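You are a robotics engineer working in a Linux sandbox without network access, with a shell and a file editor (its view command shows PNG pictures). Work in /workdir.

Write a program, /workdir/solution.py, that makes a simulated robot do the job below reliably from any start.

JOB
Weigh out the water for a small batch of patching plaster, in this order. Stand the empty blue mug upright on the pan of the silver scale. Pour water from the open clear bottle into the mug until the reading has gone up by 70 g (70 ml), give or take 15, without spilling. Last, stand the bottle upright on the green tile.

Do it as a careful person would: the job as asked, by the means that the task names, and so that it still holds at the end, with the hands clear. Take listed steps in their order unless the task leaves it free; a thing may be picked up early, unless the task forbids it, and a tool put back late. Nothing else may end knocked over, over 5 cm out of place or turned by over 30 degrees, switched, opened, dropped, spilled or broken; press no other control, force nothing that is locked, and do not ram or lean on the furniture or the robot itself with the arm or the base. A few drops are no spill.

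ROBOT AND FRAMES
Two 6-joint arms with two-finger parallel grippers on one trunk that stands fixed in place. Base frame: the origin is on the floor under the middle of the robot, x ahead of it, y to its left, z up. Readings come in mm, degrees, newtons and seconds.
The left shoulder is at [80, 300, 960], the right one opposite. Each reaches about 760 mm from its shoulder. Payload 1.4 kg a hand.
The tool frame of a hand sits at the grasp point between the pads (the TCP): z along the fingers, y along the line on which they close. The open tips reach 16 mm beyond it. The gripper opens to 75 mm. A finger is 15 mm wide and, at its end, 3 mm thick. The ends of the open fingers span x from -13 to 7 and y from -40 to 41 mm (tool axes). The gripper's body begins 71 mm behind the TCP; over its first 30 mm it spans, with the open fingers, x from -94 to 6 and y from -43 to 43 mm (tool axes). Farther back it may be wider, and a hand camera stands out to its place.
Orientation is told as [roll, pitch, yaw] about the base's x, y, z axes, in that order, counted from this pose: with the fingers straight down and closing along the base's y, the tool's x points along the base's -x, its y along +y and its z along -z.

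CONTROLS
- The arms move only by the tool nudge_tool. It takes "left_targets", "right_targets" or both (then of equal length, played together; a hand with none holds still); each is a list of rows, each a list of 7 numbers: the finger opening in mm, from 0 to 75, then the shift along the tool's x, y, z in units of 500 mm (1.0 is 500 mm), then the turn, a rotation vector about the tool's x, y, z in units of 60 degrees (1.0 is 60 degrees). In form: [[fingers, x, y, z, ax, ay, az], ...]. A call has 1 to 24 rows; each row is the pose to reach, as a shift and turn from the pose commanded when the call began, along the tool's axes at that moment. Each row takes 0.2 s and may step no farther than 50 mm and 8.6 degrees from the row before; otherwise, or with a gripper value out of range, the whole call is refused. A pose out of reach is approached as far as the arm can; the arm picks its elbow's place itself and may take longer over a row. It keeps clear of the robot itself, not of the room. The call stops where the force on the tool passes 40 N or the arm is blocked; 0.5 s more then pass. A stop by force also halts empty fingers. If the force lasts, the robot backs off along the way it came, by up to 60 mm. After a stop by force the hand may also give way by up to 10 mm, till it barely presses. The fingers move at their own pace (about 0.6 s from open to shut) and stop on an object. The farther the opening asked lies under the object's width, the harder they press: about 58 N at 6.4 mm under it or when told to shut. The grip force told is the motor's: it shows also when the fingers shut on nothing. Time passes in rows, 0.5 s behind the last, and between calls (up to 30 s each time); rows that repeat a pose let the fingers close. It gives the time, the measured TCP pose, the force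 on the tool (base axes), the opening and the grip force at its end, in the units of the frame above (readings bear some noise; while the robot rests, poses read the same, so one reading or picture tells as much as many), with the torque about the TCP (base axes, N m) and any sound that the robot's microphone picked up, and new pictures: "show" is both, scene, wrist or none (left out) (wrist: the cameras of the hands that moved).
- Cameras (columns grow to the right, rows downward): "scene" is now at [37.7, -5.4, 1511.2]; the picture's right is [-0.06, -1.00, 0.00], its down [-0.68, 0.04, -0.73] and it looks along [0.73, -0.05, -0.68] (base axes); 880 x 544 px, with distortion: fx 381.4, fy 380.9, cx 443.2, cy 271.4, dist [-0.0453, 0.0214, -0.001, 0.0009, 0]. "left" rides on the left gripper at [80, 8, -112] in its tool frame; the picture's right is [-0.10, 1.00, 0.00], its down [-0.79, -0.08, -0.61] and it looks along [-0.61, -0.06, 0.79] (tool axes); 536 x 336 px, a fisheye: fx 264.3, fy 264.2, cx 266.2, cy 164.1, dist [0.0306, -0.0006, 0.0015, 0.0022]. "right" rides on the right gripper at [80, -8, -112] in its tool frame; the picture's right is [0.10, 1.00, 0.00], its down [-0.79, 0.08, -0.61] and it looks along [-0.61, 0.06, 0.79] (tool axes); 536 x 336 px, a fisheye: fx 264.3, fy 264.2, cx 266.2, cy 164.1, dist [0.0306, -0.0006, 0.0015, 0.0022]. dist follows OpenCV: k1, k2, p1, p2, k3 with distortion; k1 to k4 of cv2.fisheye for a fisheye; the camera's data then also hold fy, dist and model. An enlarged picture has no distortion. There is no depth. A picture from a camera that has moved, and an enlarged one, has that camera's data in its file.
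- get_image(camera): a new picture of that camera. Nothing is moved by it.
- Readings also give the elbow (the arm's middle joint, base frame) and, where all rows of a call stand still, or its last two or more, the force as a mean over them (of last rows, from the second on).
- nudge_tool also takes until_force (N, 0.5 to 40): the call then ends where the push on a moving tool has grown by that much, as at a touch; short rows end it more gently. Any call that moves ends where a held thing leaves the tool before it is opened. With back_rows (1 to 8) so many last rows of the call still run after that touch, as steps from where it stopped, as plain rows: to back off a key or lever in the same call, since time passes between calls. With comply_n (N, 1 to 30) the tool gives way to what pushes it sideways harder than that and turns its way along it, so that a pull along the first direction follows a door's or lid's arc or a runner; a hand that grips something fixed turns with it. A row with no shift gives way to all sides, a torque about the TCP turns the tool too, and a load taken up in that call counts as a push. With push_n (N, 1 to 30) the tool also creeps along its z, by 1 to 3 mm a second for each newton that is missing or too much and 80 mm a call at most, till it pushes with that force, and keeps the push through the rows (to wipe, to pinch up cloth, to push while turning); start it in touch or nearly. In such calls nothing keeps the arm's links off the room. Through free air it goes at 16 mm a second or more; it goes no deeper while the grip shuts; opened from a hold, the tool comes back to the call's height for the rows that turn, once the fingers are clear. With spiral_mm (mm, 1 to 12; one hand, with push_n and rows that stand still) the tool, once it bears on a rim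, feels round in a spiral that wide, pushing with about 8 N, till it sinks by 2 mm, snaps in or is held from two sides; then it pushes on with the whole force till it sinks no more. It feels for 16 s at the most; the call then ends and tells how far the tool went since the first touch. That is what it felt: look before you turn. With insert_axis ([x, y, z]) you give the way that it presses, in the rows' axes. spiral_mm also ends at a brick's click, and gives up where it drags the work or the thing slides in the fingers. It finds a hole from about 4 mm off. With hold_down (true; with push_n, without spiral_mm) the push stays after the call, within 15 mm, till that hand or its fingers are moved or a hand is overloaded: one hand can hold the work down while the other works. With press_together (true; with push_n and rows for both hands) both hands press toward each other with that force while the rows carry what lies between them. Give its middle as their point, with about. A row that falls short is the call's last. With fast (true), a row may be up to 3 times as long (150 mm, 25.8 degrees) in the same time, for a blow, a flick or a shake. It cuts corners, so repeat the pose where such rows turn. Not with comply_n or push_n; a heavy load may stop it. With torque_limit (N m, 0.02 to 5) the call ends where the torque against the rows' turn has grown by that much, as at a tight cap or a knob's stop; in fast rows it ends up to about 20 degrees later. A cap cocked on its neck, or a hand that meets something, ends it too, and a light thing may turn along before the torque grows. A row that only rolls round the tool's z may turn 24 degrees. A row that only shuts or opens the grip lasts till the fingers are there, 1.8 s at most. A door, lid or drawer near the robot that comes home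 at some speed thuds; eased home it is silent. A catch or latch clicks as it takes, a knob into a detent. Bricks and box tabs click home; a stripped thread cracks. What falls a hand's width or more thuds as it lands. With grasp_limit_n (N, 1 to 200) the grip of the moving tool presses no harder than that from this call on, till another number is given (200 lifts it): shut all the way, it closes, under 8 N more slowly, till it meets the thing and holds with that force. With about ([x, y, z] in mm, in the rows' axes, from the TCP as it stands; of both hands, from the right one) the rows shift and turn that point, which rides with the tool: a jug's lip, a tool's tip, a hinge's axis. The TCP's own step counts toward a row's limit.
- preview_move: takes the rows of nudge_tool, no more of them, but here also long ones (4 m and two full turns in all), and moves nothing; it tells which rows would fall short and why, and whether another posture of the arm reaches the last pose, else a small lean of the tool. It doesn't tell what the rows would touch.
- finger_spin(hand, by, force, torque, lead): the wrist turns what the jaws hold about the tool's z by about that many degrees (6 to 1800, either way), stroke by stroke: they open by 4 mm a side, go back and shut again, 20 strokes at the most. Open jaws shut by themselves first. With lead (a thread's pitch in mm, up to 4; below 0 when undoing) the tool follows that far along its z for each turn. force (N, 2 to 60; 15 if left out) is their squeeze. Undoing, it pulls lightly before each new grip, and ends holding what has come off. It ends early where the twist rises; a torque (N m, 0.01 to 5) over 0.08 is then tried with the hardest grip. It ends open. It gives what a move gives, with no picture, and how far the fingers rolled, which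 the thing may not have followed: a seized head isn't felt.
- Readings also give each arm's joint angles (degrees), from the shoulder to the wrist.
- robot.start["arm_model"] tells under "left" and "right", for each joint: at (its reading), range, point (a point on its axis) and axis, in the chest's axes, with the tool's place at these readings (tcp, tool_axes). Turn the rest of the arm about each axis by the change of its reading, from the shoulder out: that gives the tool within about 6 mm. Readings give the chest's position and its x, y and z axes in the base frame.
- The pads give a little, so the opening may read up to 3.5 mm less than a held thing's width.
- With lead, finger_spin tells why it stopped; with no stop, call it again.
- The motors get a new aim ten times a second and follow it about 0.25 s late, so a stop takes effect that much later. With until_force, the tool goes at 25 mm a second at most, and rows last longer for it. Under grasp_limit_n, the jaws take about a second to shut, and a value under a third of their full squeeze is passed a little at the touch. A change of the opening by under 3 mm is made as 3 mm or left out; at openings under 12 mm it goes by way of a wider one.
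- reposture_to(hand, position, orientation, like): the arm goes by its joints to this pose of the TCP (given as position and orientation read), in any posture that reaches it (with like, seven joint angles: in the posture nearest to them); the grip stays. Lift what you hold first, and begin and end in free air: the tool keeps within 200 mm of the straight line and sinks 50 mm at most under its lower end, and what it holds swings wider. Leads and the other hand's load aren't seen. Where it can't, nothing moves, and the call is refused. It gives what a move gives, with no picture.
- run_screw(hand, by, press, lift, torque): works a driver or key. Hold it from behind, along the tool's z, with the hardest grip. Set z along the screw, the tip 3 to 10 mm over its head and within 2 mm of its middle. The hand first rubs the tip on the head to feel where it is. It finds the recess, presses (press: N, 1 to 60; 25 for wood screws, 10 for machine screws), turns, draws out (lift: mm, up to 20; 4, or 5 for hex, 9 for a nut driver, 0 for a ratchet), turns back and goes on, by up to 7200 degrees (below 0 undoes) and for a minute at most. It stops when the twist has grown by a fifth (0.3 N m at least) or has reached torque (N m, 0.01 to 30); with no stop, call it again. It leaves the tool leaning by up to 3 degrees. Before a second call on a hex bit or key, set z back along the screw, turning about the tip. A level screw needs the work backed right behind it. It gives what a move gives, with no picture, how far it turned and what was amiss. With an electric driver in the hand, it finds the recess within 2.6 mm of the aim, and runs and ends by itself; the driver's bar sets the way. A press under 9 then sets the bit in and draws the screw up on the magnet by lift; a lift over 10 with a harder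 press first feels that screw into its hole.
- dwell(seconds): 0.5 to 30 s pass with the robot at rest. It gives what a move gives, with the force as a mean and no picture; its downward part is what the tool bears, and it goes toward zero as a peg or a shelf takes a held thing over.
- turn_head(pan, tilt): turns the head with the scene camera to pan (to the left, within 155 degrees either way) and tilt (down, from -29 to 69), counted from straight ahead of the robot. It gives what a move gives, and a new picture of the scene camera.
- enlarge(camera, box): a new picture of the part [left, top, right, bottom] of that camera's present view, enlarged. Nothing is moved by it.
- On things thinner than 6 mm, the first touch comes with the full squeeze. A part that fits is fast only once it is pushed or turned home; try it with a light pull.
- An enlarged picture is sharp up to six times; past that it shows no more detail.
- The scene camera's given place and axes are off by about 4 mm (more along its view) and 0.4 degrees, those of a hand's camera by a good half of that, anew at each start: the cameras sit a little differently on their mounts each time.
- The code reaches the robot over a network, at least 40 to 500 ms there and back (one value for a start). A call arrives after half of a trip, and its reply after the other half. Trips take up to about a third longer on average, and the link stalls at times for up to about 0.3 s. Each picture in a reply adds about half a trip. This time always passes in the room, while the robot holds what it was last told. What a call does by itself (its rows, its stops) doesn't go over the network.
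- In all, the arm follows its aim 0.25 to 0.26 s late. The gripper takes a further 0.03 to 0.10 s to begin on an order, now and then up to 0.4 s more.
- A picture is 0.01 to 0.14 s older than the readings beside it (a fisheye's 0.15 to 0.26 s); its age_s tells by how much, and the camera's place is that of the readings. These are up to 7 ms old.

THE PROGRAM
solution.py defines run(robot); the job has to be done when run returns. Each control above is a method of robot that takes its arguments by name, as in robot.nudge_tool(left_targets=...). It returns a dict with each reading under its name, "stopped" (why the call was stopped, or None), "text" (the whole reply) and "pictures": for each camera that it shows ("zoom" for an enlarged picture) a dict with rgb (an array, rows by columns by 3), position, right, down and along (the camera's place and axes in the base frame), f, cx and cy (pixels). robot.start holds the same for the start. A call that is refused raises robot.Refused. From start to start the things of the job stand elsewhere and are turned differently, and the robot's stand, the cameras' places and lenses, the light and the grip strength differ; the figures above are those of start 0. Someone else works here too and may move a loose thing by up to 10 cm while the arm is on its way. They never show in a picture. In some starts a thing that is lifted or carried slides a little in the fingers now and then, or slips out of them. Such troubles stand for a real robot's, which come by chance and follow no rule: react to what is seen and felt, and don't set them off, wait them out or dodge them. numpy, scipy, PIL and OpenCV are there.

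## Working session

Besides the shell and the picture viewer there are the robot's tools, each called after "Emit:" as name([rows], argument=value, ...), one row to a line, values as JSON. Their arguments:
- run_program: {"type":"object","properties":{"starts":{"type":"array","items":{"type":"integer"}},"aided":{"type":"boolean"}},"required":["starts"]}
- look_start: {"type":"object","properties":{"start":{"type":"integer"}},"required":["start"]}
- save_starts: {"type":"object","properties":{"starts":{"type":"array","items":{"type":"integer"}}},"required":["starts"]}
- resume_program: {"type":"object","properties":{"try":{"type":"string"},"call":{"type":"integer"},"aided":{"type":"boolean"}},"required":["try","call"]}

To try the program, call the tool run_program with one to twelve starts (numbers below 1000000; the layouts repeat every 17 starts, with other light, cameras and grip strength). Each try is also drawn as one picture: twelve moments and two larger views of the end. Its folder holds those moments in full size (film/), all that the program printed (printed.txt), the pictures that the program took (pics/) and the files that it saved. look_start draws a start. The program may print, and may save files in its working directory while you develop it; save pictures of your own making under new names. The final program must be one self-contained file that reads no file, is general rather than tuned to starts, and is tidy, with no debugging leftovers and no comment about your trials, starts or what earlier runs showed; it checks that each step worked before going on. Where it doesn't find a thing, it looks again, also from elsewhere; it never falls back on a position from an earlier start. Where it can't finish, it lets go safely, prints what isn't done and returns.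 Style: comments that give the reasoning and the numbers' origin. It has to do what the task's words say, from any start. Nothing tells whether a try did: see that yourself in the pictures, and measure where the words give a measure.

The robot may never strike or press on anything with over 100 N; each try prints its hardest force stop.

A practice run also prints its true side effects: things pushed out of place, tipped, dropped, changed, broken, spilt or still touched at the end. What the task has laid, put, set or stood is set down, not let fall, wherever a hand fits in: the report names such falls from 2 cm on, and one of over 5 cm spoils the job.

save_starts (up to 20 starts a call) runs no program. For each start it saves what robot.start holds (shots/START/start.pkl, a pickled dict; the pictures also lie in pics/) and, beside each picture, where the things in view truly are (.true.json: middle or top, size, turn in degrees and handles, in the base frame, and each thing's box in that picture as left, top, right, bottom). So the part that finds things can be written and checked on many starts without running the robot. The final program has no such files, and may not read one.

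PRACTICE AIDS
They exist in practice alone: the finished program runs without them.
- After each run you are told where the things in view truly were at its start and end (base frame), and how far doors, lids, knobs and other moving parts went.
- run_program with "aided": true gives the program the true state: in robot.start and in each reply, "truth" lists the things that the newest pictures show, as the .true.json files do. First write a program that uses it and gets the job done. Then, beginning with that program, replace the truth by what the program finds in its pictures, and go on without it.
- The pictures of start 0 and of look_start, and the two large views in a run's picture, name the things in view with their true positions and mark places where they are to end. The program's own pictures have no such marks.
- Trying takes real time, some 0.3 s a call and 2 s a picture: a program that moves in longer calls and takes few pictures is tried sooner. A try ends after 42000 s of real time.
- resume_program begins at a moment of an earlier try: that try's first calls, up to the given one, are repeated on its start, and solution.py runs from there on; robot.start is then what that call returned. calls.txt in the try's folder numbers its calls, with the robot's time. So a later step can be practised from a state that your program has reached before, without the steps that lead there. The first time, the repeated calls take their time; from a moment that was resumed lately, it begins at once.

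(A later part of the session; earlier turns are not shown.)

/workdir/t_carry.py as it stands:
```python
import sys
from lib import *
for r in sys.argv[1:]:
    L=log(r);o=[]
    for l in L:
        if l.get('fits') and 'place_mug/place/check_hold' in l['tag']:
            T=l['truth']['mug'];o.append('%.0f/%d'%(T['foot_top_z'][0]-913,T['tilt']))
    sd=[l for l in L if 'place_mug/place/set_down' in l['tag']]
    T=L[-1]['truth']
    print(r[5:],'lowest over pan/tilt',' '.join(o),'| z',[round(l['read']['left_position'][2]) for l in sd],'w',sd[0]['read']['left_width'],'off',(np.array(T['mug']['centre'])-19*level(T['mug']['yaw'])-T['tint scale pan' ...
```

Emit:
run_program(starts=[400,401,402,403,404,405,406,407,408,409,410,411], aided=true)

```text
start 400: the program ran to its end; ended at 204 s after 228 calls; force stops 0; side effects: none; picture: runs/023_start400/film.png
truly, at the start (base frame, mm): mug middle [545.0, 260.0, 942.0], turned -173.0 degrees; tint scale pan top [638.0, 112.0, 913.0], turned -90.0 degrees; water bottle middle [724.0, -185.0, 991.0], turned 88.0 degrees; wall tile middle [529.0, -53.0, 899.0], turned 170.0 degrees; small mixing paddle middle [597.0, -338.0, 908.0], turned -90.0 degrees; water bottle cap middle [600.0, -188.0, 901.0], turned -90.0 degrees; tint scale tare button middle [534.0, 57.0, 914.0], slid to -0.0 (shut 0.0, open 2.0); tint scale middle [620.0, 112.0, 904.0], turned -90.0 degrees; right worktop cabinet top drawer middle [744.0, -520.0, 774.0], slid to 0.0 (shut 0.0, open 439.0); proud brass screw middle [820.0, -330.0, 948.0], slid to 0.0 (shut 0.0, open 21.0); proud black screw middle [820.0, -260.0, 948.0], slid to 0.0 (shut 0.0, open 21.0)
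truly, at the end (base frame, mm): mug middle [610.0, 120.0, 960.0], turned 153.0 degrees; tint scale pan top [638.0, 112.0, 913.0], turned -90.0 degrees; water bottle middle [527.0, -50.0, 999.0], turned 106.0 degrees; wall tile middle [529.0, -53.0, 899.0], turned 170.0 degrees; small mixing paddle middle [597.0, -338.0, 908.0], turned -90.0 degrees
truly, parts that move: tint scale tare button slides from 0 (shut) to 2 (open) mm: -0 at the start, -0 to -0 on the way, -0 at the end; right worktop cabinet top drawer slides from 0 (shut) to 439 (open) mm: 0 at the start, 0 to 0 on the way, 0 at the end; proud brass screw slides from 0 (shut) to 21 (open) mm: 0 at the start, 0 to 0 on the way, 0 at the end; proud black screw slides from 0 (shut) to 21 (open) mm: 0 at the start, 0 to 0 on the way, 0 at the end; middle worktop cabinet drawer slides from 0 (shut) to 439 (open) mm: 0 at the start, 0 to 0 on the way, 0 at the end; left worktop cabinet top drawer slides from 0 (shut) to 439 (open) mm: 0 at the start, 0 to 0 on the way, 0 at the end; moisture meter switch slides from 0 (shut) to 14 (open) mm: 0 at the start, 0 to 0 on the way, 0 at the end; cordless drill direction switch slides from 0 (shut) to 14 (open) mm: 0 at the start, 0 to 0 on the way, 0 at the end
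Looking afresh, because the mug isn't where it was seen.
Done: 69 g of water, from 300 g to 369 g.

start 401: the program ran to its end; ended at 218 s after 224 calls; force stops 0; side effects: none; picture: runs/023_start401/film.png
truly, at the start (base frame, mm): mug middle [564.0, 266.0, 942.0], turned -83.0 degrees; tint scale pan top [538.0, 0.0, 913.0], turned -90.0 degrees; water bottle middle [504.0, -151.0, 991.0], turned -141.0 degrees; wall tile middle [401.0, -257.0, 899.0], turned 87.0 degrees; water bottle cap middle [500.0, -300.0, 901.0], turned -90.0 degrees; small mixing paddle middle [497.0, -450.0, 908.0], turned -90.0 degrees; tint scale tare button middle [434.0, -55.0, 914.0], slid to -0.0 (shut 0.0, open 2.0); tint scale middle [520.0, 0.0, 904.0], turned -90.0 degrees; proud black screw middle [720.0, -360.0, 948.0], slid to 0.0 (shut 0.0, open 21.0); proud brass screw middle [720.0, -430.0, 948.0], slid to 0.0 (shut 0.0, open 21.0)
truly, at the end (base frame, mm): mug middle [530.0, -15.0, 960.0], turned -126.0 degrees; tint scale pan top [538.0, 0.0, 913.0], turned -90.0 degrees; water bottle middle [399.0, -256.0, 999.0], turned -153.0 degrees; wall tile middle [401.0, -257.0, 899.0], turned 87.0 degrees; small mixing paddle middle [497.0, -450.0, 908.0], turned -90.0 degrees; water bottle cap middle [500.0, -300.0, 901.0], turned -90.0 degrees
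truly, parts that move: tint scale tare button slides from 0 (shut) to 2 (open) mm: -0 at the start, -0 to -0 on the way, -0 at the end; proud black screw slides from 0 (shut) to 21 (open) mm: 0 at the start, 0 to 0 on the way, 0 at the end; proud brass screw slides from 0 (shut) to 21 (open) mm: 0 at the start, 0 to 0 on the way, 0 at the end; left worktop cabinet top drawer slides from 0 (shut) to 439 (open) mm: 0 at the start, 0 to 0 on the way, 0 at the end; middle worktop cabinet drawer slides from 0 (shut) to 439 (open) mm: 0 at the start, 0 to 0 on the way, 0 at the end; moisture meter switch slides from 0 (shut) to 14 (open) mm: 0 at the start, 0 to 0 on the way, 0 at the end
Done: 72 g of water, from 300 g to 372 g.

start 402: the program ran to its end; ended at 247 s after 252 calls; force stops 0; side effects: none; picture: runs/023_start402/film.png
truly, at the start (base frame, mm): mug middle [577.0, 213.0, 942.0], turned -21.0 degrees; tint scale pan top [667.0, 50.0, 913.0], turned -90.0 degrees; water bottle middle [718.0, -226.0, 991.0], turned 132.0 degrees; wall tile middle [513.0, -147.0, 899.0], turned 90.0 degrees; water bottle cap middle [629.0, -250.0, 901.0], turned -90.0 degrees; small mixing paddle middle [626.0, -400.0, 908.0], turned -90.0 degrees; tint scale tare button middle [563.0, -5.0, 914.0], slid to -0.0 (shut 0.0, open 2.0); tint scale middle [649.0, 50.0, 904.0], turned -90.0 degrees; right worktop cabinet top drawer middle [744.0, -520.0, 774.0], slid to 0.0 (shut 0.0, open 439.0); middle worktop cabinet drawer middle [744.0, 85.0, 774.0], slid to 0.0 (shut 0.0, open 439.0); proud brass screw middle [820.0, -330.0, 948.0], slid to 0.0 (shut 0.0, open 21.0); proud black screw middle [820.0, -260.0, 948.0], slid to 0.0 (shut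 0.0, open 21.0)
truly, at the end (base frame, mm): mug middle [674.0, 37.0, 960.0], turned -31.0 degrees; tint scale pan top [667.0, 50.0, 913.0], turned -90.0 degrees; water bottle middle [518.0, -152.0, 999.0], turned 144.0 degrees; wall tile middle [513.0, -147.0, 899.0], turned 90.0 degrees; small mixing paddle middle [626.0, -400.0, 908.0], turned -90.0 degrees
truly, parts that move: tint scale tare button slides from 0 (shut) to 2 (open) mm: -0 at the start, -0 to -0 on the way, -0 at the end; right worktop cabinet top drawer slides from 0 (shut) to 439 (open) mm: 0 at the start, 0 to 0 on the way, 0 at the end; middle worktop cabinet drawer slides from 0 (shut) to 439 (open) mm: 0 at the start, 0 to 0 on the way, 0 at the end; proud brass screw slides from 0 (shut) to 21 (open) mm: 0 at the start, 0 to 0 on the way, 0 at the end; proud black screw slides from 0 (shut) to 21 (open) mm: 0 at the start, 0 to 0 on the way, 0 at the end; moisture meter switch slides from 0 (shut) to 14 (open) mm: 0 at the start, 0 to 0 on the way, 0 at the end; sunk screw slides from 0 (shut) to 21 (open) mm: 18.9 at the start, 18.9 to 18.9 on the way, 18.9 at the end; cordless drill direction switch slides from 0 (shut) to 14 (open) mm: 0 at the start, 0 to 0 on the way, 0 at the end
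Looking afresh, because the mug isn't where it was seen.
Done: 74 g of water, from 300 g to 374 g.

start 403: the program ran to its end; ended at 241 s after 228 calls; force stops 0; side effects: none; picture: runs/023_start403/film.png
truly, at the start (base frame, mm): mug middle [491.0, 394.0, 942.0], turned 137.0 degrees; tint scale pan top [538.0, 102.0, 913.0], turned -90.0 degrees; water bottle middle [563.0, -40.0, 991.0], turned 162.0 degrees; wall tile middle [432.0, -169.0, 899.0], turned -90.0 degrees; small mixing paddle middle [497.0, -348.0, 908.0], turned -90.0 degrees; water bottle cap middle [500.0, -198.0, 901.0], turned -90.0 degrees; tint scale tare button middle [434.0, 47.0, 914.0], slid to -0.0 (shut 0.0, open 2.0); left worktop cabinet top drawer middle [643.0, 700.0, 773.0], slid to 0.0 (shut 0.0, open 439.0); right worktop cabinet top drawer middle [644.0, -520.0, 774.0], slid to 0.0 (shut 0.0, open 439.0); proud brass screw middle [720.0, -330.0, 948.0], slid to 0.0 (shut 0.0, open 21.0); proud black screw middle [720.0, -260.0, 948.0], slid to 0.0 (shut 0.0, open 21.0)
truly, at the end (base frame, mm): mug middle [540.0, 125.0, 960.0], turned 96.0 degrees; tint scale pan top [538.0, 102.0, 913.0], turned -90.0 degrees; water bottle middle [438.0, -168.0, 999.0], turned 154.0 degrees; wall tile middle [432.0, -169.0, 899.0], turned -90.0 degrees; small mixing paddle middle [497.0, -348.0, 908.0], turned -90.0 degrees; water bottle cap middle [500.0, -198.0, 901.0], turned -90.0 degrees
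truly, parts that move: tint scale tare button slides from 0 (shut) to 2 (open) mm: -0 at the start, -0 to -0 on the way, -0 at the end; left worktop cabinet top drawer slides from 0 (shut) to 439 (open) mm: 0 at the start, 0 to 0 on the way, 0 at the end; right worktop cabinet top drawer slides from 0 (shut) to 439 (open) mm: 0 at the start, 0 to 0 on the way, 0 at the end; proud brass screw slides from 0 (shut) to 21 (open) mm: 0 at the start, 0 to 0 on the way, 0 at the end; proud black screw slides from 0 (shut) to 21 (open) mm: 0 at the start, 0 to 0 on the way, 0 at the end; middle worktop cabinet drawer slides from 0 (shut) to 439 (open) mm: 0 at the start, 0 to 0 on the way, 0 at the end; moisture meter switch slides from 0 (shut) to 14 (open) mm: 0 at the start, 0 to 0 on the way, 0 at the end
Looking afresh, because the mug isn't where it was seen.
Done: 67 g of water, from 300 g to 367 g.

start 404: the program ran to its end; ended at 268 s after 209 calls; force stops 0; side effects: none; picture: runs/023_start404/film.png
truly, at the start (base frame, mm): mug middle [567.0, 166.0, 942.0], turned 100.0 degrees; tint scale pan top [590.0, 0.0, 913.0], turned -90.0 degrees; water bottle middle [604.0, -210.0, 991.0], turned -14.0 degrees; wall tile middle [458.0, -199.0, 899.0], turned -19.0 degrees; water bottle cap middle [552.0, -300.0, 901.0], turned -90.0 degrees; tint scale tare button middle [486.0, -55.0, 914.0], slid to -0.0 (shut 0.0, open 2.0); small mixing paddle middle [549.0, -450.0, 908.0], turned -90.0 degrees; tint scale middle [572.0, 0.0, 904.0], turned -90.0 degrees; proud black screw middle [720.0, -310.0, 948.0], slid to 0.0 (shut 0.0, open 21.0); proud brass screw middle [720.0, -380.0, 948.0], slid to 0.0 (shut 0.0, open 21.0);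 middle worktop cabinet drawer middle [644.0, 35.0, 774.0], slid to 0.0 (shut 0.0, open 439.0); filled drywall patch middle [750.0, 270.0, 901.0], turned -86.0 degrees; right worktop cabinet top drawer middle [644.0, -570.0, 774.0], slid to 0.0 (shut 0.0, open 439.0)
truly, at the end (base frame, mm): mug middle [597.0, 22.0, 960.0], turned 84.0 degrees; tint scale pan top [590.0, 0.0, 913.0], turned -90.0 degrees; water bottle middle [458.0, -199.0, 999.0], turned -8.0 degrees; wall tile middle [458.0, -199.0, 899.0], turned -20.0 degrees; small mixing paddle middle [549.0, -450.0, 908.0], turned -90.0 degrees; water bottle cap middle [552.0, -300.0, 901.0], turned -90.0 degrees
truly, parts that move: tint scale tare button slides from 0 (shut) to 2 (open) mm: -0 at the start, -0 to -0 on the way, -0 at the end; proud black screw slides from 0 (shut) to 21 (open) mm: 0 at the start, 0 to 0 on the way, 0 at the end; proud brass screw slides from 0 (shut) to 21 (open) mm: 0 at the start, 0 to 0 on the way, 0 at the end; middle worktop cabinet drawer slides from 0 (shut) to 439 (open) mm: 0 at the start, 0 to 0 on the way, 0 at the end; right worktop cabinet top drawer slides from 0 (shut) to 439 (open) mm: 0 at the start, 0 to 0 on the way, 0 at the end; cordless drill direction switch slides from 0 (shut) to 14 (open) mm: 0 at the start, 0 to 0 on the way, 0 at the end; cordless drill pack release key slides from 0 (shut) to 3 (open) mm: -0 at the start, -0 to -0 on the way, -0 at the end; sunk screw slides from 0 (shut) to 21 (open) mm: 18.9 at the start, 18.9 to 18.9 on the way, 18.9 at the end
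Done: 66 g of water, from 300 g to 366 g.

start 405: the program ran to its end; ended at 196 s after 256 calls; force stops 0; side effects: none; picture: runs/023_start405/film.png
truly, at the start (base frame, mm): mug middle [476.0, 274.0, 942.0], turned -104.0 degrees; tint scale pan top [488.0, 6.0, 913.0], turned -90.0 degrees; water bottle middle [496.0, -135.0, 991.0], turned -99.0 degrees; wall tile middle [348.0, -215.0, 899.0], turned 102.0 degrees; small mixing paddle middle [447.0, -444.0, 908.0], turned -90.0 degrees; water bottle cap middle [450.0, -294.0, 901.0], turned -90.0 degrees; tint scale middle [470.0, 6.0, 904.0], turned -90.0 degrees; tint scale tare button middle [384.0, -49.0, 914.0], slid to -0.0 (shut 0.0, open 2.0); filled drywall patch middle [700.0, 320.0, 901.0], turned -86.0 degrees; cordless drill direction switch middle [634.0, -577.0, 927.0], slid to 0.0 (shut 0.0, open 14.0); middle worktop cabinet drawer middle [594.0, 85.0, 774.0], slid to 0.0 (shut 0.0, open 439.0); right worktop cabinet top drawer middle [594.0, -520.0, 774.0], slid to 0.0 (shut 0.0, open 439.0)
truly, at the end (base frame, mm): mug middle [486.0, -4.0, 960.0], turned -129.0 degrees; tint scale pan top [488.0, 6.0, 913.0], turned -90.0 degrees; water bottle middle [349.0, -215.0, 999.0], turned -102.0 degrees; wall tile middle [348.0, -215.0, 899.0], turned 102.0 degrees; small mixing paddle middle [447.0, -444.0, 908.0], turned -90.0 degrees; water bottle cap middle [450.0, -294.0, 901.0], turned -90.0 degrees; cordless drill direction switch middle [634.0, -577.0, 927.0], slid to 0.0 (shut 0.0, open 14.0)
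truly, parts that move: tint scale tare button slides from 0 (shut) to 2 (open) mm: -0 at the start, -0 to -0 on the way, -0 at the end; cordless drill direction switch slides from 0 (shut) to 14 (open) mm: 0 at the start, 0 to 0 on the way, 0 at the end; middle worktop cabinet drawer slides from 0 (shut) to 439 (open) mm: 0 at the start, 0 to 0 on the way, 0 at the end; right worktop cabinet top drawer slides from 0 (shut) to 439 (open) mm: 0 at the start, 0 to 0 on the way, 0 at the end; moisture meter switch slides from 0 (shut) to 14 (open) mm: 0 at the start, 0 to 0 on the way, 0 at the end; proud black screw slides from 0 (shut) to 21 (open) mm: 0 at the start, 0 to 0 on the way, 0 at the end; proud brass screw slides from 0 (shut) to 21 (open) mm: 0 at the start, 0 to 0 on the way, 0 at the end; sunk screw slides from 0 (shut) to 21 (open) mm: 18.9 at the start, 18.9 to 18.9 on the way, 18.9 at the end
Looking afresh, because the mug isn't where it was seen.
Done: 71 g of water, from 300 g to 371 g.

start 406: the program ran to its end; ended at 209 s after 248 calls; force stops 0; side effects: none; picture: runs/023_start406/film.png
truly, at the start (base frame, mm): mug middle [543.0, 261.0, 942.0], turned 58.0 degrees; tint scale pan top [667.0, 50.0, 913.0], turned -90.0 degrees; water bottle middle [711.0, -116.0, 991.0], turned -90.0 degrees; wall tile middle [551.0, -195.0, 899.0], turned 87.0 degrees; water bottle cap middle [629.0, -250.0, 901.0], turned -90.0 degrees; small mixing paddle middle [626.0, -400.0, 908.0], turned -90.0 degrees; tint scale tare button middle [563.0, -5.0, 914.0], slid to -0.0 (shut 0.0, open 2.0); tint scale middle [649.0, 50.0, 904.0], turned -90.0 degrees; right worktop cabinet top drawer middle [744.0, -520.0, 774.0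], slid to 0.0 (shut 0.0, open 439.0); proud brass screw middle [820.0, -330.0, 948.0], slid to 0.0 (shut 0.0, open 21.0)
truly, at the end (base frame, mm): mug middle [659.0, 67.0, 960.0], turned 49.0 degrees; tint scale pan top [667.0, 50.0, 913.0], turned -90.0 degrees; water bottle middle [554.0, -192.0, 999.0], turned -93.0 degrees; wall tile middle [551.0, -195.0, 899.0], turned 87.0 degrees; small mixing paddle middle [626.0, -400.0, 908.0], turned -90.0 degrees
truly, parts that move: tint scale tare button slides from 0 (shut) to 2 (open) mm: -0 at the start, -0 to -0 on the way, -0 at the end; right worktop cabinet top drawer slides from 0 (shut) to 439 (open) mm: 0 at the start, 0 to 0 on the way, 0 at the end; proud brass screw slides from 0 (shut) to 21 (open) mm: 0 at the start, 0 to 0 on the way, 0 at the end; middle worktop cabinet drawer slides from 0 (shut) to 439 (open) mm: 0 at the start, 0 to 0 on the way, 0 at the end; proud black screw slides from 0 (shut) to 21 (open) mm: 0 at the start, 0 to 0 on the way, 0 at the end
Looking afresh, because the mug isn't where it was seen.
Done: 72 g of water, from 300 g to 372 g.

start 407: the program ran to its end; ended at 195 s after 223 calls; force stops 0; side effects: none; picture: runs/023_start407/film.png
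truly, at the start (base frame, mm): mug middle [524.0, 227.0, 942.0], turned 90.0 degrees; tint scale pan top [593.0, 50.0, 913.0], turned -90.0 degrees; water bottle middle [572.0, -116.0, 991.0], turned 3.0 degrees; wall tile middle [420.0, -186.0, 899.0], turned 121.0 degrees; water bottle cap middle [555.0, -250.0, 901.0], turned -90.0 degrees; small mixing paddle middle [552.0, -400.0, 908.0], turned -90.0 degrees; tint scale tare button middle [489.0, -5.0, 914.0], slid to -0.0 (shut 0.0, open 2.0); tint scale middle [575.0, 50.0, 904.0], turned -90.0 degrees; right worktop cabinet top drawer middle [644.0, -520.0, 774.0], slid to 0.0 (shut 0.0, open 439.0); middle worktop cabinet drawer middle [644.0, 85.0, 774.0], slid to 0.0 (shut 0.0, open 439.0); proud brass screw middle [720.0, -330.0, 948.0], slid to 0.0 (shut 0.0, open 21.0); proud black screw middle [720.0, -260.0, 948.0], slid to 0.0 (shut 0.0, open 21.0); filled drywall patch middle [750.0, 320.0, 901.0], turned -86.0 degrees
truly, at the end (base frame, mm): mug middle [602.0, 69.0, 960.0], turned 72.0 degrees; tint scale pan top [593.0, 50.0, 913.0], turned -90.0 degrees; water bottle middle [422.0, -182.0, 999.0], turned 3.0 degrees; wall tile middle [420.0, -186.0, 899.0], turned 121.0 degrees; small mixing paddle middle [552.0, -400.0, 908.0], turned -90.0 degrees; water bottle cap middle [555.0, -250.0, 901.0], turned -90.0 degrees; cordless drill direction switch middle [684.0, -577.0, 927.0], slid to 0.0 (shut 0.0, open 14.0)
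truly, parts that move: tint scale tare button slides from 0 (shut) to 2 (open) mm: -0 at the start, -0 to -0 on the way, -0 at the end; right worktop cabinet top drawer slides from 0 (shut) to 439 (open) mm: 0 at the start, 0 to 0 on the way, 0 at the end; middle worktop cabinet drawer slides from 0 (shut) to 439 (open) mm: 0 at the start, 0 to 0 on the way, 0 at the end; proud brass screw slides from 0 (shut) to 21 (open) mm: 0 at the start, 0 to 0 on the way, 0 at the end; proud black screw slides from 0 (shut) to 21 (open) mm: 0 at the start, 0 to 0 on the way, 0 at the end; cordless drill direction switch slides from 0 (shut) to 14 (open) mm: 0 at the start, 0 to 0 on the way, 0 at the end; heat gun switch slides from 0 (shut) to 14 (open) mm: 0 at the start, 0 to 0 on the way, 0 at the end
Done: 67 g of water, from 300 g to 367 g.

start 408: the program ran to its end; ended at 219 s after 249 calls; force stops 0; side effects: none; picture: runs/023_start408/film.png
truly, at the start (base frame, mm): mug middle [505.0, 241.0, 942.0], turned -175.0 degrees; tint scale pan top [584.0, 50.0, 913.0], turned -90.0 degrees; water bottle middle [569.0, -119.0, 991.0], turned 155.0 degrees; wall tile middle [429.0, -209.0, 899.0], turned -12.0 degrees; water bottle cap middle [546.0, -250.0, 901.0], turned -90.0 degrees; small mixing paddle middle [543.0, -400.0, 908.0], turned -90.0 degrees; tint scale tare button middle [480.0, -5.0, 914.0], slid to -0.0 (shut 0.0, open 2.0); tint scale middle [566.0, 50.0, 904.0], turned -90.0 degrees; right worktop cabinet top drawer middle [644.0, -520.0, 774.0], slid to 0.0 (shut 0.0, open 439.0); proud brass screw middle [720.0, -330.0, 948.0], slid to 0.0 (shut 0.0, open 21.0); proud black screw middle [720.0, -260.0, 948.0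], slid to 0.0 (shut 0.0, open 21.0); middle worktop cabinet drawer middle [644.0, 85.0, 774.0], slid to 0.0 (shut 0.0, open 439.0); filled drywall patch middle [750.0, 320.0, 901.0], turned -86.0 degrees
truly, at the end (base frame, mm): mug middle [579.0, 48.0, 960.0], turned 159.0 degrees; tint scale pan top [584.0, 50.0, 913.0], turned -90.0 degrees; water bottle middle [431.0, -207.0, 999.0], turned 146.0 degrees; wall tile middle [429.0, -209.0, 899.0], turned -12.0 degrees; small mixing paddle middle [543.0, -400.0, 908.0], turned -90.0 degrees; water bottle cap middle [546.0, -250.0, 901.0], turned -90.0 degrees
truly, parts that move: tint scale tare button slides from 0 (shut) to 2 (open) mm: -0 at the start, -0 to -0 on the way, -0 at the end; right worktop cabinet top drawer slides from 0 (shut) to 439 (open) mm: 0 at the start, 0 to 0 on the way, 0 at the end; proud brass screw slides from 0 (shut) to 21 (open) mm: 0 at the start, 0 to 0 on the way, 0 at the end; proud black screw slides from 0 (shut) to 21 (open) mm: 0 at the start, 0 to 0 on the way, 0 at the end; middle worktop cabinet drawer slides from 0 (shut) to 439 (open) mm: 0 at the start, 0 to 0 on the way, 0 at the end
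Looking afresh, because the mug isn't where it was seen.
Looking afresh, because the mug isn't where it was seen.
Done: 70 g of water, from 300 g to 370 g.

start 409: the program ran to its end; ended at 245 s after 298 calls; force stops 0; side effects: none; picture: runs/023_start409/film.png
truly, at the start (base frame, mm): mug middle [540.0, 207.0, 942.0], turned 155.0 degrees; tint scale pan top [638.0, 0.0, 913.0], turned -90.0 degrees; water bottle middle [675.0, -290.0, 991.0], turned 28.0 degrees; wall tile middle [499.0, -287.0, 899.0], turned -98.0 degrees; water bottle cap middle [600.0, -300.0, 901.0], turned -90.0 degrees; small mixing paddle middle [597.0, -450.0, 908.0], turned -90.0 degrees; tint scale tare button middle [534.0, -55.0, 914.0], slid to -0.0 (shut 0.0, open 2.0); tint scale middle [620.0, 0.0, 904.0], turned -90.0 degrees; proud black screw middle [820.0, -360.0, 948.0], slid to 0.0 (shut 0.0, open 21.0); proud brass screw middle [820.0, -430.0, 948.0], slid to 0.0 (shut 0.0, open 21.0)
truly, at the end (base frame, mm): mug middle [614.0, 9.0, 960.0], turned 157.0 degrees; tint scale pan top [638.0, 0.0, 913.0], turned -90.0 degrees; water bottle middle [506.0, -289.0, 999.0], turned 28.0 degrees; wall tile middle [499.0, -287.0, 899.0], turned -98.0 degrees; small mixing paddle middle [597.0, -450.0, 908.0], turned -90.0 degrees
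truly, parts that move: tint scale tare button slides from 0 (shut) to 2 (open) mm: -0 at the start, -0 to -0 on the way, -0 at the end; proud black screw slides from 0 (shut) to 21 (open) mm: 0 at the start, 0 to 0 on the way, 0 at the end; proud brass screw slides from 0 (shut) to 21 (open) mm: 0 at the start, 0 to 0 on the way, 0 at the end; middle worktop cabinet drawer slides from 0 (shut) to 439 (open) mm: 0 at the start, 0 to 0 on the way, 0 at the end; moisture meter switch slides from 0 (shut) to 14 (open) mm: 0 at the start, 0 to 0 on the way, 0 at the end; sunk screw slides from 0 (shut) to 21 (open) mm: 18.9 at the start, 18.9 to 18.9 on the way, 18.9 at the end; right worktop cabinet top drawer slides from 0 (shut) to 439 (open) mm: 0 at the start, 0 to 0 on the way, 0 at the end; cordless drill direction switch slides from 0 (shut) to 14 (open) mm: 0 at the start, 0 to 0 on the way, 0 at the end
Done: 69 g of water, from 300 g to 369 g.

start 410: the program ran to its end; ended at 187 s after 217 calls; force stops 0; side effects: none; picture: runs/023_start410/film.png
truly, at the start (base frame, mm): mug middle [533.0, 178.0, 942.0], turned 24.0 degrees; tint scale pan top [638.0, -85.0, 913.0], turned -90.0 degrees; water bottle middle [688.0, -240.0, 991.0], turned 3.0 degrees; wall tile middle [579.0, -264.0, 899.0], turned -83.0 degrees; tint scale tare button middle [534.0, -140.0, 914.0], slid to -0.0 (shut 0.0, open 2.0); tint scale middle [620.0, -85.0, 904.0], turned -90.0 degrees; small mixing paddle middle [597.0, -535.0, 908.0], turned -90.0 degrees; middle worktop cabinet drawer middle [744.0, -115.0, 774.0], slid to 0.0 (shut 0.0, open 439.0); left worktop cabinet top drawer middle [743.0, 500.0, 773.0], slid to 0.0 (shut 0.0, open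 439.0)
truly, at the end (base frame, mm): mug middle [647.0, -88.0, 960.0], turned 10.0 degrees; tint scale pan top [638.0, -85.0, 913.0], turned -90.0 degrees; water bottle middle [584.0, -264.0, 999.0], turned -3.0 degrees; wall tile middle [579.0, -264.0, 899.0], turned -83.0 degrees; small mixing paddle middle [597.0, -535.0, 908.0], turned -90.0 degrees; water bottle cap middle [600.0, -385.0, 901.0], turned -90.0 degrees
truly, parts that move: tint scale tare button slides from 0 (shut) to 2 (open) mm: -0 at the start, -0 to -0 on the way, -0 at the end; middle worktop cabinet drawer slides from 0 (shut) to 439 (open) mm: 0 at the start, 0 to 0 on the way, 0 at the end; left worktop cabinet top drawer slides from 0 (shut) to 439 (open) mm: 0 at the start, 0 to 0 on the way, 0 at the end; moisture meter switch slides from 0 (shut) to 14 (open) mm: 0 at the start, 0 to 0 on the way, 0 at the end; proud black screw slides from 0 (shut) to 21 (open) mm: 0 at the start, 0 to 0 on the way, 0 at the end; proud brass screw slides from 0 (shut) to 21 (open) mm: 0 at the start, 0 to 0 on the way, 0 at the end
Done: 70 g of water, from 300 g to 370 g.

start 411: the program ran to its end; ended at 235 s after 287 calls; force stops 0; side effects: none; picture: runs/023_start411/film.png
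truly, at the start (base frame, mm): mug middle [403.0, 272.0, 942.0], turned 115.0 degrees; tint scale pan top [538.0, 47.0, 913.0], turned -90.0 degrees; water bottle middle [529.0, -112.0, 991.0], turned 70.0 degrees; wall tile middle [408.0, -150.0, 899.0], turned 68.0 degrees; water bottle cap middle [500.0, -253.0, 901.0], turned -90.0 degrees; small mixing paddle middle [497.0, -403.0, 908.0], turned -90.0 degrees; tint scale tare button middle [434.0, -8.0, 914.0], slid to -0.0 (shut 0.0, open 2.0); tint scale middle [520.0, 47.0, 904.0], turned -90.0 degrees; proud black screw middle [720.0, -310.0, 948.0], slid to 0.0 (shut 0.0, open 21.0); proud brass screw middle [720.0, -380.0, 948.0], slid to 0.0 (shut 0.0, open 21.0); sunk screw middle [720.0, -450.0, 929.0], slid to 18.9 (shut 0.0, open 21.0); right worktop cabinet top drawer middle [644.0, -570.0, 774.0], slid to 0.0 (shut 0.0, open 439.0)
truly, at the end (base frame, mm): mug middle [533.0, 56.0, 960.0], turned 100.0 degrees; tint scale pan top [538.0, 47.0, 913.0], turned -90.0 degrees; water bottle middle [412.0, -149.0, 999.0], turned 86.0 degrees; wall tile middle [408.0, -150.0, 899.0], turned 68.0 degrees; small mixing paddle middle [497.0, -403.0, 908.0], turned -90.0 degrees; water bottle cap middle [500.0, -253.0, 901.0], turned -90.0 degrees
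truly, parts that move: tint scale tare button slides from 0 (shut) to 2 (open) mm: -0 at the start, -0 to -0 on the way, -0 at the end; proud black screw slides from 0 (shut) to 21 (open) mm: 0 at the start, 0 to 0 on the way, 0 at the end; proud brass screw slides from 0 (shut) to 21 (open) mm: 0 at the start, 0 to 0 on the way, 0 at the end; sunk screw slides from 0 (shut) to 21 (open) mm: 18.9 at the start, 18.9 to 18.9 on the way, 18.9 at the end; right worktop cabinet top drawer slides from 0 (shut) to 439 (open) mm: 0 at the start, 0 to 0 on the way, 0 at the end; middle worktop cabinet drawer slides from 0 (shut) to 439 (open) mm: 0 at the start, 0 to 0 on the way, 0 at the end; moisture meter switch slides from 0 (shut) to 14 (open) mm: 0 at the start, 0 to 0 on the way, 0 at the end
Looking afresh, because the bottle has slid in the fingers.
Done: 71 g of water, from 300 g to 371 g.
```

```bash
cd /workdir; python summ.py runs/023_* | cut -c1-260; python t_carry.py runs/023_* | cut -c1-170
```

```text
== runs/023_start400 t 203.4 calls 228 ["Looking afresh, because the mug isn't where it was seen.", 'Done: 69 g of water, from 300 g to 369 g.']
  stops []
  pour 0@90 1@91 13@93 23@93 30@93 34@93 40@95 49@95 57@96 65@96 69@96 72@95 dt 1.1
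  lip [  9.8 -12.1  56.2] range [1.1 1.9 8.4]
  weigh [300, 300, 369, 369, 369, 369]
  mug-pan [-11.1  -0.6] bottle-tile [  2.5  -2.6 100. ]
== runs/023_start401 t 217.1 calls 224 ['Done: 72 g of water, from 300 g to 372 g.']
  stops []
  pour 0@90 2@91 11@92 19@93 30@94 41@94 50@94 None@94 55@94 57@94 60@95 66@96 74@96 dt 1.9
  lip [  0.1 -15.9  59.7] range [2.2 1.4 7.4]
  weigh [300, 300, 372, 372, 372, 372]
  mug-pan [3.2 0.4] bottle-tile [  0.9   2.  100. ]
== runs/023_start402 t 246.2 calls 252 ["Looking afresh, because the mug isn't where it was seen.", 'Done: 74 g of water, from 300 g to 374 g.']
  stops []
  pour 0@91 12@92 23@93 30@94 43@95 None@95 55@95 61@95 65@95 66@95 68@95 65@96 71@96 dt 1.5
  lip [  5.4 -12.   54.6] range [1.  2.  4.7]
  weigh [300, 300, 374, 374, 374, 374]
  mug-pan [-9.3 -3.2] bottle-tile [ -5.  -5. 100.]
== runs/023_start403 t 239.2 calls 228 ["Looking afresh, because the mug isn't where it was seen.", 'Done: 67 g of water, from 300 g to 367 g.']
  stops []
  pour 0@91 6@92 17@93 30@94 41@94 47@94 52@95 59@96 67@95 dt 1.4
  lip [  6.3 -13.9  60.3] range [1.  1.7 5.7]
  weigh [300, 300, 367, 367, 367, 367]
  mug-pan [4.  4.1] bottle-tile [ -1.   6. 100.]
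== runs/023_start404 t 265.4 calls 209 ['Done: 66 g of water, from 300 g to 366 g.']
  stops []
  pour 0@90 1@91 12@92 21@93 36@94 45@94 55@95 65@95 dt 2.1
  lip [  6.6 -12.6  58.5] range [0.9 2.  4.7]
  weigh [300, 300, 366, 366, 366, 366]
  mug-pan [5.  3.1] bottle-tile [  0.   0. 100.]
== runs/023_start405 t 195.2 calls 256 ["Looking afresh, because the mug isn't where it was seen.", 'Done: 71 g of water, from 300 g to 371 g.']
  stops []
  pour 0@91 4@92 13@93 21@93 27@93 31@93 37@95 48@95 56@95 63@96 69@96 73@96 dt 0.9
  lip [  3.4 -15.5  56.4] range [2.  1.7 5.7]
  weigh [300, 300, 372, 371, 371, 371]
  mug-pan [10.   4.8] bottle-tile [ -0.2  -1.  100. ]
== runs/023_start406 t 208.2 calls 248 ["Looking afresh, because the mug isn't where it was seen.", 'Done: 72 g of water, from 300 g to 372 g.']
  stops []
  pour 0@90 1@91 8@92 19@93 28@93 33@93 38@94 None@95 48@95 None@95 56@95 61@95 66@95 68@95 70@95 73@96 dt 1.3
  lip [  4.8 -14.2  59.9] range [1.3 2.1 5. ]
  weigh [300, 300, 373, 372, 372, 372]
  mug-pan [-20.5   2.7] bottle-tile [  3.2  -2.8 100. ]
== runs/023_start407 t 193.9 calls 223 ['Done: 67 g of water, from 300 g to 367 g.']
  stops []
  pour 0@91 4@91 12@92 24@93 32@94 40@94 46@95 56@95 63@95 69@95 dt 1.2
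  lip [ 14.  -13.1  61.3] range [1.5 2.1 5.3]
  weigh [300, 300, 369, 367, 367, 367, 367]
  mug-pan [3.1 0.9] bottle-tile [  2.4  -3.8 100. ]
== runs/023_start408 t 218.7 calls 249 ["Looking afresh, because the mug isn't where it was seen.", "Looking afresh, because the mug isn't where it was seen.", 'Done: 70 g of water, from 300 g to 370 g.']
  stops []
  pour 0@91 5@92 14@93 23@93 30@93 34@94 42@95 50@95 58@95 64@95 69@96 73@95 dt 1.1
  lip [  8.3 -13.1  57. ] range [1.7 2.  7.3]
  weigh [300, 300, 370, 370, 370, 370]
  mug-pan [12.7 -8.8] bottle-tile [  1.5   2.4 100. ]
== runs/023_start409 t 244.4 calls 298 ['Done: 69 g of water, from 300 g to 369 g.']
  stops []
  pour 0@90 1@91 8@92 17@93 26@93 31@93 35@94 41@95 51@96 59@96 66@96 70@96 dt 1.0
  lip [  4.1 -10.3  60.1] range [1.8 1.8 5.7]
  weigh [300, 300, 368, 369, 369, 369]
  mug-pan [-6.5  1.6] bottle-tile [  1.    7.2 100. ]
== runs/023_start410 t 186.4 calls 217 ['Done: 70 g of water, from 300 g to 370 g.']
  stops []
  pour 0@91 7@92 14@93 24@94 36@94 43@94 48@94 52@94 55@95 61@95 66@96 70@96 dt 1.1
  lip [  3.3 -15.   61.1] range [1.3 1.7 5. ]
  weigh [300, 300, 370, 370, 370, 370]
  mug-pan [-9.7 -6.3] bottle-tile [  0.6   5.  100. ]
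== runs/023_start411 t 234.4 calls 287 ['Looking afresh, because the bottle has slid in the fingers.', 'Done: 71 g of water, from 300 g to 371 g.']
  stops []
  pour 0@91 2@92 10@92 17@93 28@95 40@95 49@95 54@95 57@95 58@95 60@95 64@96 69@96 72@96 dt 0.9
  lip [  0.7 -12.2  57.5] range [2.  2.7 5.7]
  weigh [300, 300, 300, 300, 374, 371, 371, 371, 371]
  mug-pan [-1.7 -9.7] bottle-tile [  2.4  -3.3 100. ]
023_start400 lowest over pan/tilt -3/2 28/0 26/1 18/0 | z [1023, 1018, 1012, 1009, 1006, 1006, 1006, 1005, 1011] w 7.5 off [-11.1  -0.6]
023_start401 lowest over pan/tilt -3/2 32/1 25/3 15/1 | z [1024, 1021, 1017, 1014, 1007, 1007, 1008, 1006, 1010] w 10.0 off [3.2 0.4]
023_start402 lowest over pan/tilt -4/3 29/0 11/7 2/7 | z [987, 985, 985, 985, 984, 985, 984, 984, 986] w 9.7 off [-9.3 -3.2]
023_start403 lowest over pan/tilt -4/2 32/1 30/3 14/1 | z [1013, 1012, 1009, 1006, 1002, 1003, 1003, 1002, 1002] w 9.9 off [4.  4.1]
023_start404 lowest over pan/tilt 0/1 29/0 25/2 15/1 | z [1011, 1004, 999, 999, 999, 999, 998] w 9.7 off [5.  3.1]
023_start405 lowest over pan/tilt -1/2 31/0 21/2 16/2 | z [1025, 1023, 1017, 1014, 1010, 1009, 1009, 1009, 1005] w 9.9 off [10.   4.8]
023_start406 lowest over pan/tilt -7/1 28/1 37/4 16/1 | z [1013, 1004, 1004, 1005, 1003, 1004] w 11.3 off [-20.5   2.7]
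023_start407 lowest over pan/tilt -3/2 30/1 24/1 13/1 | z [1010, 1006, 1002, 1001, 1001, 1000, 1002] w 8.4 off [3.1 0.9]
023_start408 lowest over pan/tilt -4/2 27/0 20/1 12/1 | z [992, 988, 985, 984, 984, 984, 985, 984, 984, 983] w 9.2 off [12.7 -8.8]
023_start409 lowest over pan/tilt -16/13 18/1 6/11 7/9 16/10 16/10 20/10 20/10 -6/9 -5/9 2/10 11/7 11/6 | z [1001, 994, 994, 993, 993, 993, 992, 992, 994, 1004, 1000, 994
023_start410 lowest over pan/tilt -12/3 20/1 21/10 3/7 | z [1008, 1008, 1008, 1008, 1008, 1008, 1007, 1006] w 8.1 off [-9.7 -6.3]
023_start411 lowest over pan/tilt -2/2 32/0 24/1 13/0 | z [1003, 999, 998, 993, 991, 991, 991, 990, 991] w 7.7 off [-1.7 -9.7]
```

```bash
cd /workdir && grep -n "lift\|place_mug/place/[sm][eo][tv][te]\|check_hold" runs/023_start409/dev.txt | head -52 | cut -c1-175
```

```text
21:22 t 28.7 next_step/pick_mug/lift/fingers l 5 [569.4 231.7 964.3] F [-3.6  0.5  0.5] w 11.0 56.2 q [95. 15. 85. -3.]
22:23 t 30.1 next_step/pick_mug/lift/bear l 4 [575.3 231.3 966.9] F [-3.1  1.1 -0.4] w 10.4 55.8 q [95. 14. 85. -3.]
23:24 t 31.5 next_step/pick_mug/lift/move l 4 [575.2 233.4 983.6] F [ 2.3 -0.4 -3.3] w 7.0 56.1 q [90. 19. 85. -3.]
24:    25 pick_mug/lift/insist_on_hold/check_hold/zoom Mug [583.7 190.8 901.2] axis [-8.1  3.7] tilt 9.0 q 0.78 err [ 3.8 -1.5 -7.9] truetilt 13
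27:    27 place_mug/place/check_hold/zoom Mug [583.7 190.5 901.1] axis [-8.2  3.7] tilt 9.0 q 0.78 err [ 3.8 -1.9 -8. ] truetilt 13
28:28 t 33.9 next_step/place_mug/place/settle/move l 6 [ 600.1  228.5 1025.6] F [-1.5  0.1 -2.1] w 7.0 55.6 q [44. 57. 86. -4.]
29:29 t 35.1 next_step/place_mug/place/settle/move l 3 [ 594.5  228.3 1006.4] F [ 1.9  0.3 -1.4] w 7.0 56.0 q [48. 56. 86. -5.]
30:30 t 36.2 next_step/place_mug/place/settle/move l 1 [ 594.4  228.2 1008.3] F [-5.9  0.4 -5.8] w 7.0 55.9 q [47. 57. 86. -5.]
31:    31 place_mug/place/check_hold/zoom Mug [581.8 192.2 923.7] axis [ 5.3 -0.1] tilt 5.3 q 0.80 err [ 2.3 -2.7 -9. ] truetilt 1
32:32 t 39.6 next_step/place_mug/place/move l 13 [ 609.1   51.3 1008.7] F [-6.3  3.6 -5.3] w 6.4 55.7 q [35. 49. 86. -4.]
35:    34 place_mug/place/check_hold/zoom Mug [602.9  11.5 924.8] axis [-5.6  4.1] tilt 7.0 q 0.82 err [ 4.5 -0.5 -5. ] truetilt 11
36:35 t 41.0 next_step/place_mug/place/settle/move l 2 [ 603.8   53.6 1003.7] F [ 5. -1. -2.] w 6.4 56.2 q [36. 50. 86. -4.]
37:36 t 42.2 next_step/place_mug/place/settle/move l 2 [ 600.6   53.9 1008. ] F [-8.4  3.5 -8.2] w 6.4 55.9 q [35. 52. 86. -5.]
38:    37 place_mug/place/check_hold/zoom Mug [591.8  15.2 923.7] axis [-3.6  3.7] tilt 5.2 q 0.80 err [ 5.2  1.1 -6. ] truetilt 9
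39:38 t 43.6 next_step/place_mug/place/move l 3 [ 600.5   53.5 1018.5] F [-5.9  4.6 -6.4] w 6.4 56.1 q [35. 51. 86. -5.]
42:    40 place_mug/place/check_hold/zoom Mug [592.9  13.6 934.2] axis [-4.9  4.1] tilt 6.4 q 0.79 err [ 4.3 -0.1 -5.6] truetilt 10
43:    41 place_mug/place/check_hold/zoom Mug [592.9  13.5 934.1] axis [-4.8  4.1] tilt 6.3 q 0.79 err [ 4.3 -0.3 -5.7] truetilt 10
44:42 t 45.5 next_step/place_mug/place/move l 3 [ 598.    54.1 1022. ] F [-0.1  0.8 -2.5] w 6.4 55.3 q [34. 52. 86. -5.]
47:    44 place_mug/place/check_hold/zoom Mug [590.   14.4 937.4] axis [-4.6  3.8] tilt 6.0 q 0.80 err [ 3.6 -0.6 -5.3] truetilt 10
48:    45 place_mug/place/check_hold/zoom Mug [590.   14.5 937.6] axis [-4.7  3.9] tilt 6.1 q 0.79 err [ 3.5 -0.4 -5.2] truetilt 10
49:46 t 47.3 next_step/place_mug/place/move l 3 [ 595.2   53.7 1019.2] F [ 8.2 -4.   1.6] w 6.4 55.8 q [36. 52. 86. -5.]
50:47 t 48.3 next_step/place_mug/place/settle/move l 2 [ 601.5   50.4 1012.3] F [-1.9  1.6 -2. ] w 6.4 56.1 q [33. 52. 86. -4.]
51:48 t 49.3 next_step/place_mug/place/settle/move l 2 [607.1  47.7 996.7] F [-1.5  0.4 -1.5] w 6.4 56.0 q [35. 50. 86. -4.]
52:49 t 50.3 next_step/place_mug/place/settle/move l 1 [609.   48.7 995.4] F [-10.    3.5  -6.4] w 6.4 56.3 q [35. 49. 86. -4.]
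53:50 t 51.0 next_step/place_mug/place/settle/move l 1 [607.7  48.1 995.4] F [-3.5  1.  -5.8] w 6.4 55.9 q [35. 50. 86. -4.]
54:    51 place_mug/place/check_hold/zoom Mug [599.2   8.9 911.2] axis [-4.2  3.8] tilt 5.7 q 0.80 err [ 5.2  0.9 -5.5] truetilt 9
55:52 t 52.0 next_step/place_mug/place/settle/move l 1 [ 607.    49.2 1000.6] F [ 8.2 -4.2 -0.8] w 6.4 56.2 q [36. 49. 86. -4.]
56:    53 place_mug/place/check_hold/zoom Mug [597.2  10.1 913. ] axis [-4.   3.7] tilt 5.5 q 0.80 err [ 5.3  0.1 -3.7] truetilt 9
57:54 t 53.0 next_step/place_mug/place/settle/move l 1 [ 606.3   48.9 1003.5] F [-0.3  0.5 -4. ] w 6.4 55.9 q [34. 50. 86. -4.]
58:    55 place_mug/place/check_hold/zoom Mug [598.5   9.4 919.3] axis [-4.5  4. ] tilt 6.0 q 0.79 err [ 5.2  0.5 -5.5] truetilt 10
93:89 t 93.1 next_step/pick_mug/lift/fingers l 5 [620.1  43.7 989.3] F [ 0.8 -0.6  1.8] w 8.4 56.3 q [62. 23. 85. -2.]
94:90 t 94.7 next_step/pick_mug/lift/bear l 5 [625.4  42.6 990.7] F [-11.4   4.8  -3.8] w 8.4 56.4 q [62. 20. 85. -2.]
95:91 t 96.1 next_step/pick_mug/lift/move l 4 [ 625.7   42.  1008.7] F [-8.2  2.8 -5.5] w 8.4 56.1 q [55. 27. 85. -2.]
96:    92 pick_mug/lift/insist_on_hold/check_hold/zoom Mug [613.6   8.7 923.8] axis [-2.7  1.5] tilt 3.1 q 0.71 err [ 5.   0.4 -7.8] truetilt 7
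99:    94 place_mug/place/check_hold/zoom Mug [613.6   8.7 923.8] axis [-2.6  1.5] tilt 3.0 q 0.72 err [ 5.   0.4 -7.8] truetilt 7
100:95 t 98.0 next_step/place_mug/place/settle/move l 2 [ 639.2   36.5 1007.7] F [ 5.6 -1.9 -1.4] w 8.4 56.2 q [42. 34. 86. -1.]
101:    96 place_mug/place/check_hold/zoom Mug [626.2   3.3 922.6] axis [-1.4  1.4] tilt 2.0 q 0.72 err [ 5.2 -0.7 -7.9] truetilt 6
142:137 t 142.7 next_step/pick_bottle/lift/fingers r 5 [ 684.5 -288.1  982.3] F [-5.2 -0.5 -0.3] w 55.4 16.2 q [83. -8. 86.  4.]
143:138 t 144.1 next_step/pick_bottle/lift/bear r 4 [ 689.4 -287.8  983.6] F [-5.2 -0.5 -2.5] w 55.4 16.2 q [83. -9. 86.  4.]
144:139 t 145.5 next_step/pick_bottle/lift/move r 4 [ 691.1 -287.7  997.4] F [-1.6  0.1 -3.3] w 55.4 16.3 q [79. -4. 86.  4.]
145:    140 pick_bottle/lift/insist_on_hold/check_hold/zoom DentedBottle [ 694.4 -279.3  911.3] axis [-1.5 -5.4] tilt 5.6 q 0.63 err [9.9 2.8 1.8] truetilt 0
150:    144 pour/insist_on_hold/check_hold/zoom DentedBottle [ 698.3 -278.3  930.7] axis [-3.4 -5.6] tilt 6.6 q 0.79 err [7.6 2.2 1.1] truetilt 3
152:    146 pour/insist_on_hold/check_hold/zoom DentedBottle [ 661.3 -109.9 1023.8] axis [-0.3 -4.2] tilt 4.3 q 0.87 err [ 2.7  4.  -0.4] truetilt 3
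155:    149 pour/insist_on_hold/check_hold/zoom DentedBottle [ 721.5 -143.4  999.5] axis [-20.7  37.5] tilt 48.4 q 0.87 err [ 5.8  1.5 -4.8] truetilt 53
163:    156 pour/trickle/insist_on_hold/check_hold/zoom DentedBottle [ 719.  -143.2  985.9] axis [-21.5  37.9] tilt 49.5 q 0.89 err [ 6.1  1.3 -3.7] truetilt 54
167:    159 pour/trickle/insist_on_hold/check_hold/zoom DentedBottle [ 719.9 -145.7  992.5] axis [-21.6  38. ] tilt 49.8 q 0.87 err [ 5.6  0.  -3.5] truetilt 55
171:    162 pour/trickle/insist_on_hold/check_hold/zoom DentedBottle [ 725.  -150.2 1002.1] axis [-23.   39.6] tilt 53.1 q 0.88 err [ 6.4  1.1 -3.2] truetilt 58
175:    165 pour/trickle/insist_on_hold/check_hold/zoom DentedBottle [ 726.3 -153.7 1001.2] axis [-23.6  40.7] tilt 55.2 q 0.88 err [ 5.8  1.5 -4.1] truetilt 60
179:    168 pour/trickle/insist_on_hold/check_hold/zoom DentedBottle [ 726.2 -157.1 1006.8] axis [-23.7  41.9] tilt 57.1 q 0.87 err [ 5.5  1.1 -4. ] truetilt 62
183:    171 pour/trickle/insist_on_hold/check_hold/zoom DentedBottle [ 728.8 -158.4 1011.9] axis [-24.6  42.6] tilt 59.1 q 0.88 err [ 6.7  1.  -3.9] truetilt 64
187:    174 pour/trickle/insist_on_hold/check_hold/zoom DentedBottle [ 729.6 -161.7 1016.8] axis [-24.8  43.6] tilt 61.0 q 0.88 err [ 6.2  0.3 -4.7] truetilt 66
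191:    177 pour/trickle/insist_on_hold/check_hold/zoom DentedBottle [ 731.1 -162.9 1022.7] axis [-25.4  44.4] tilt 63.2 q 0.88 err [ 6.6  1.4 -5. ] truetilt 68
```

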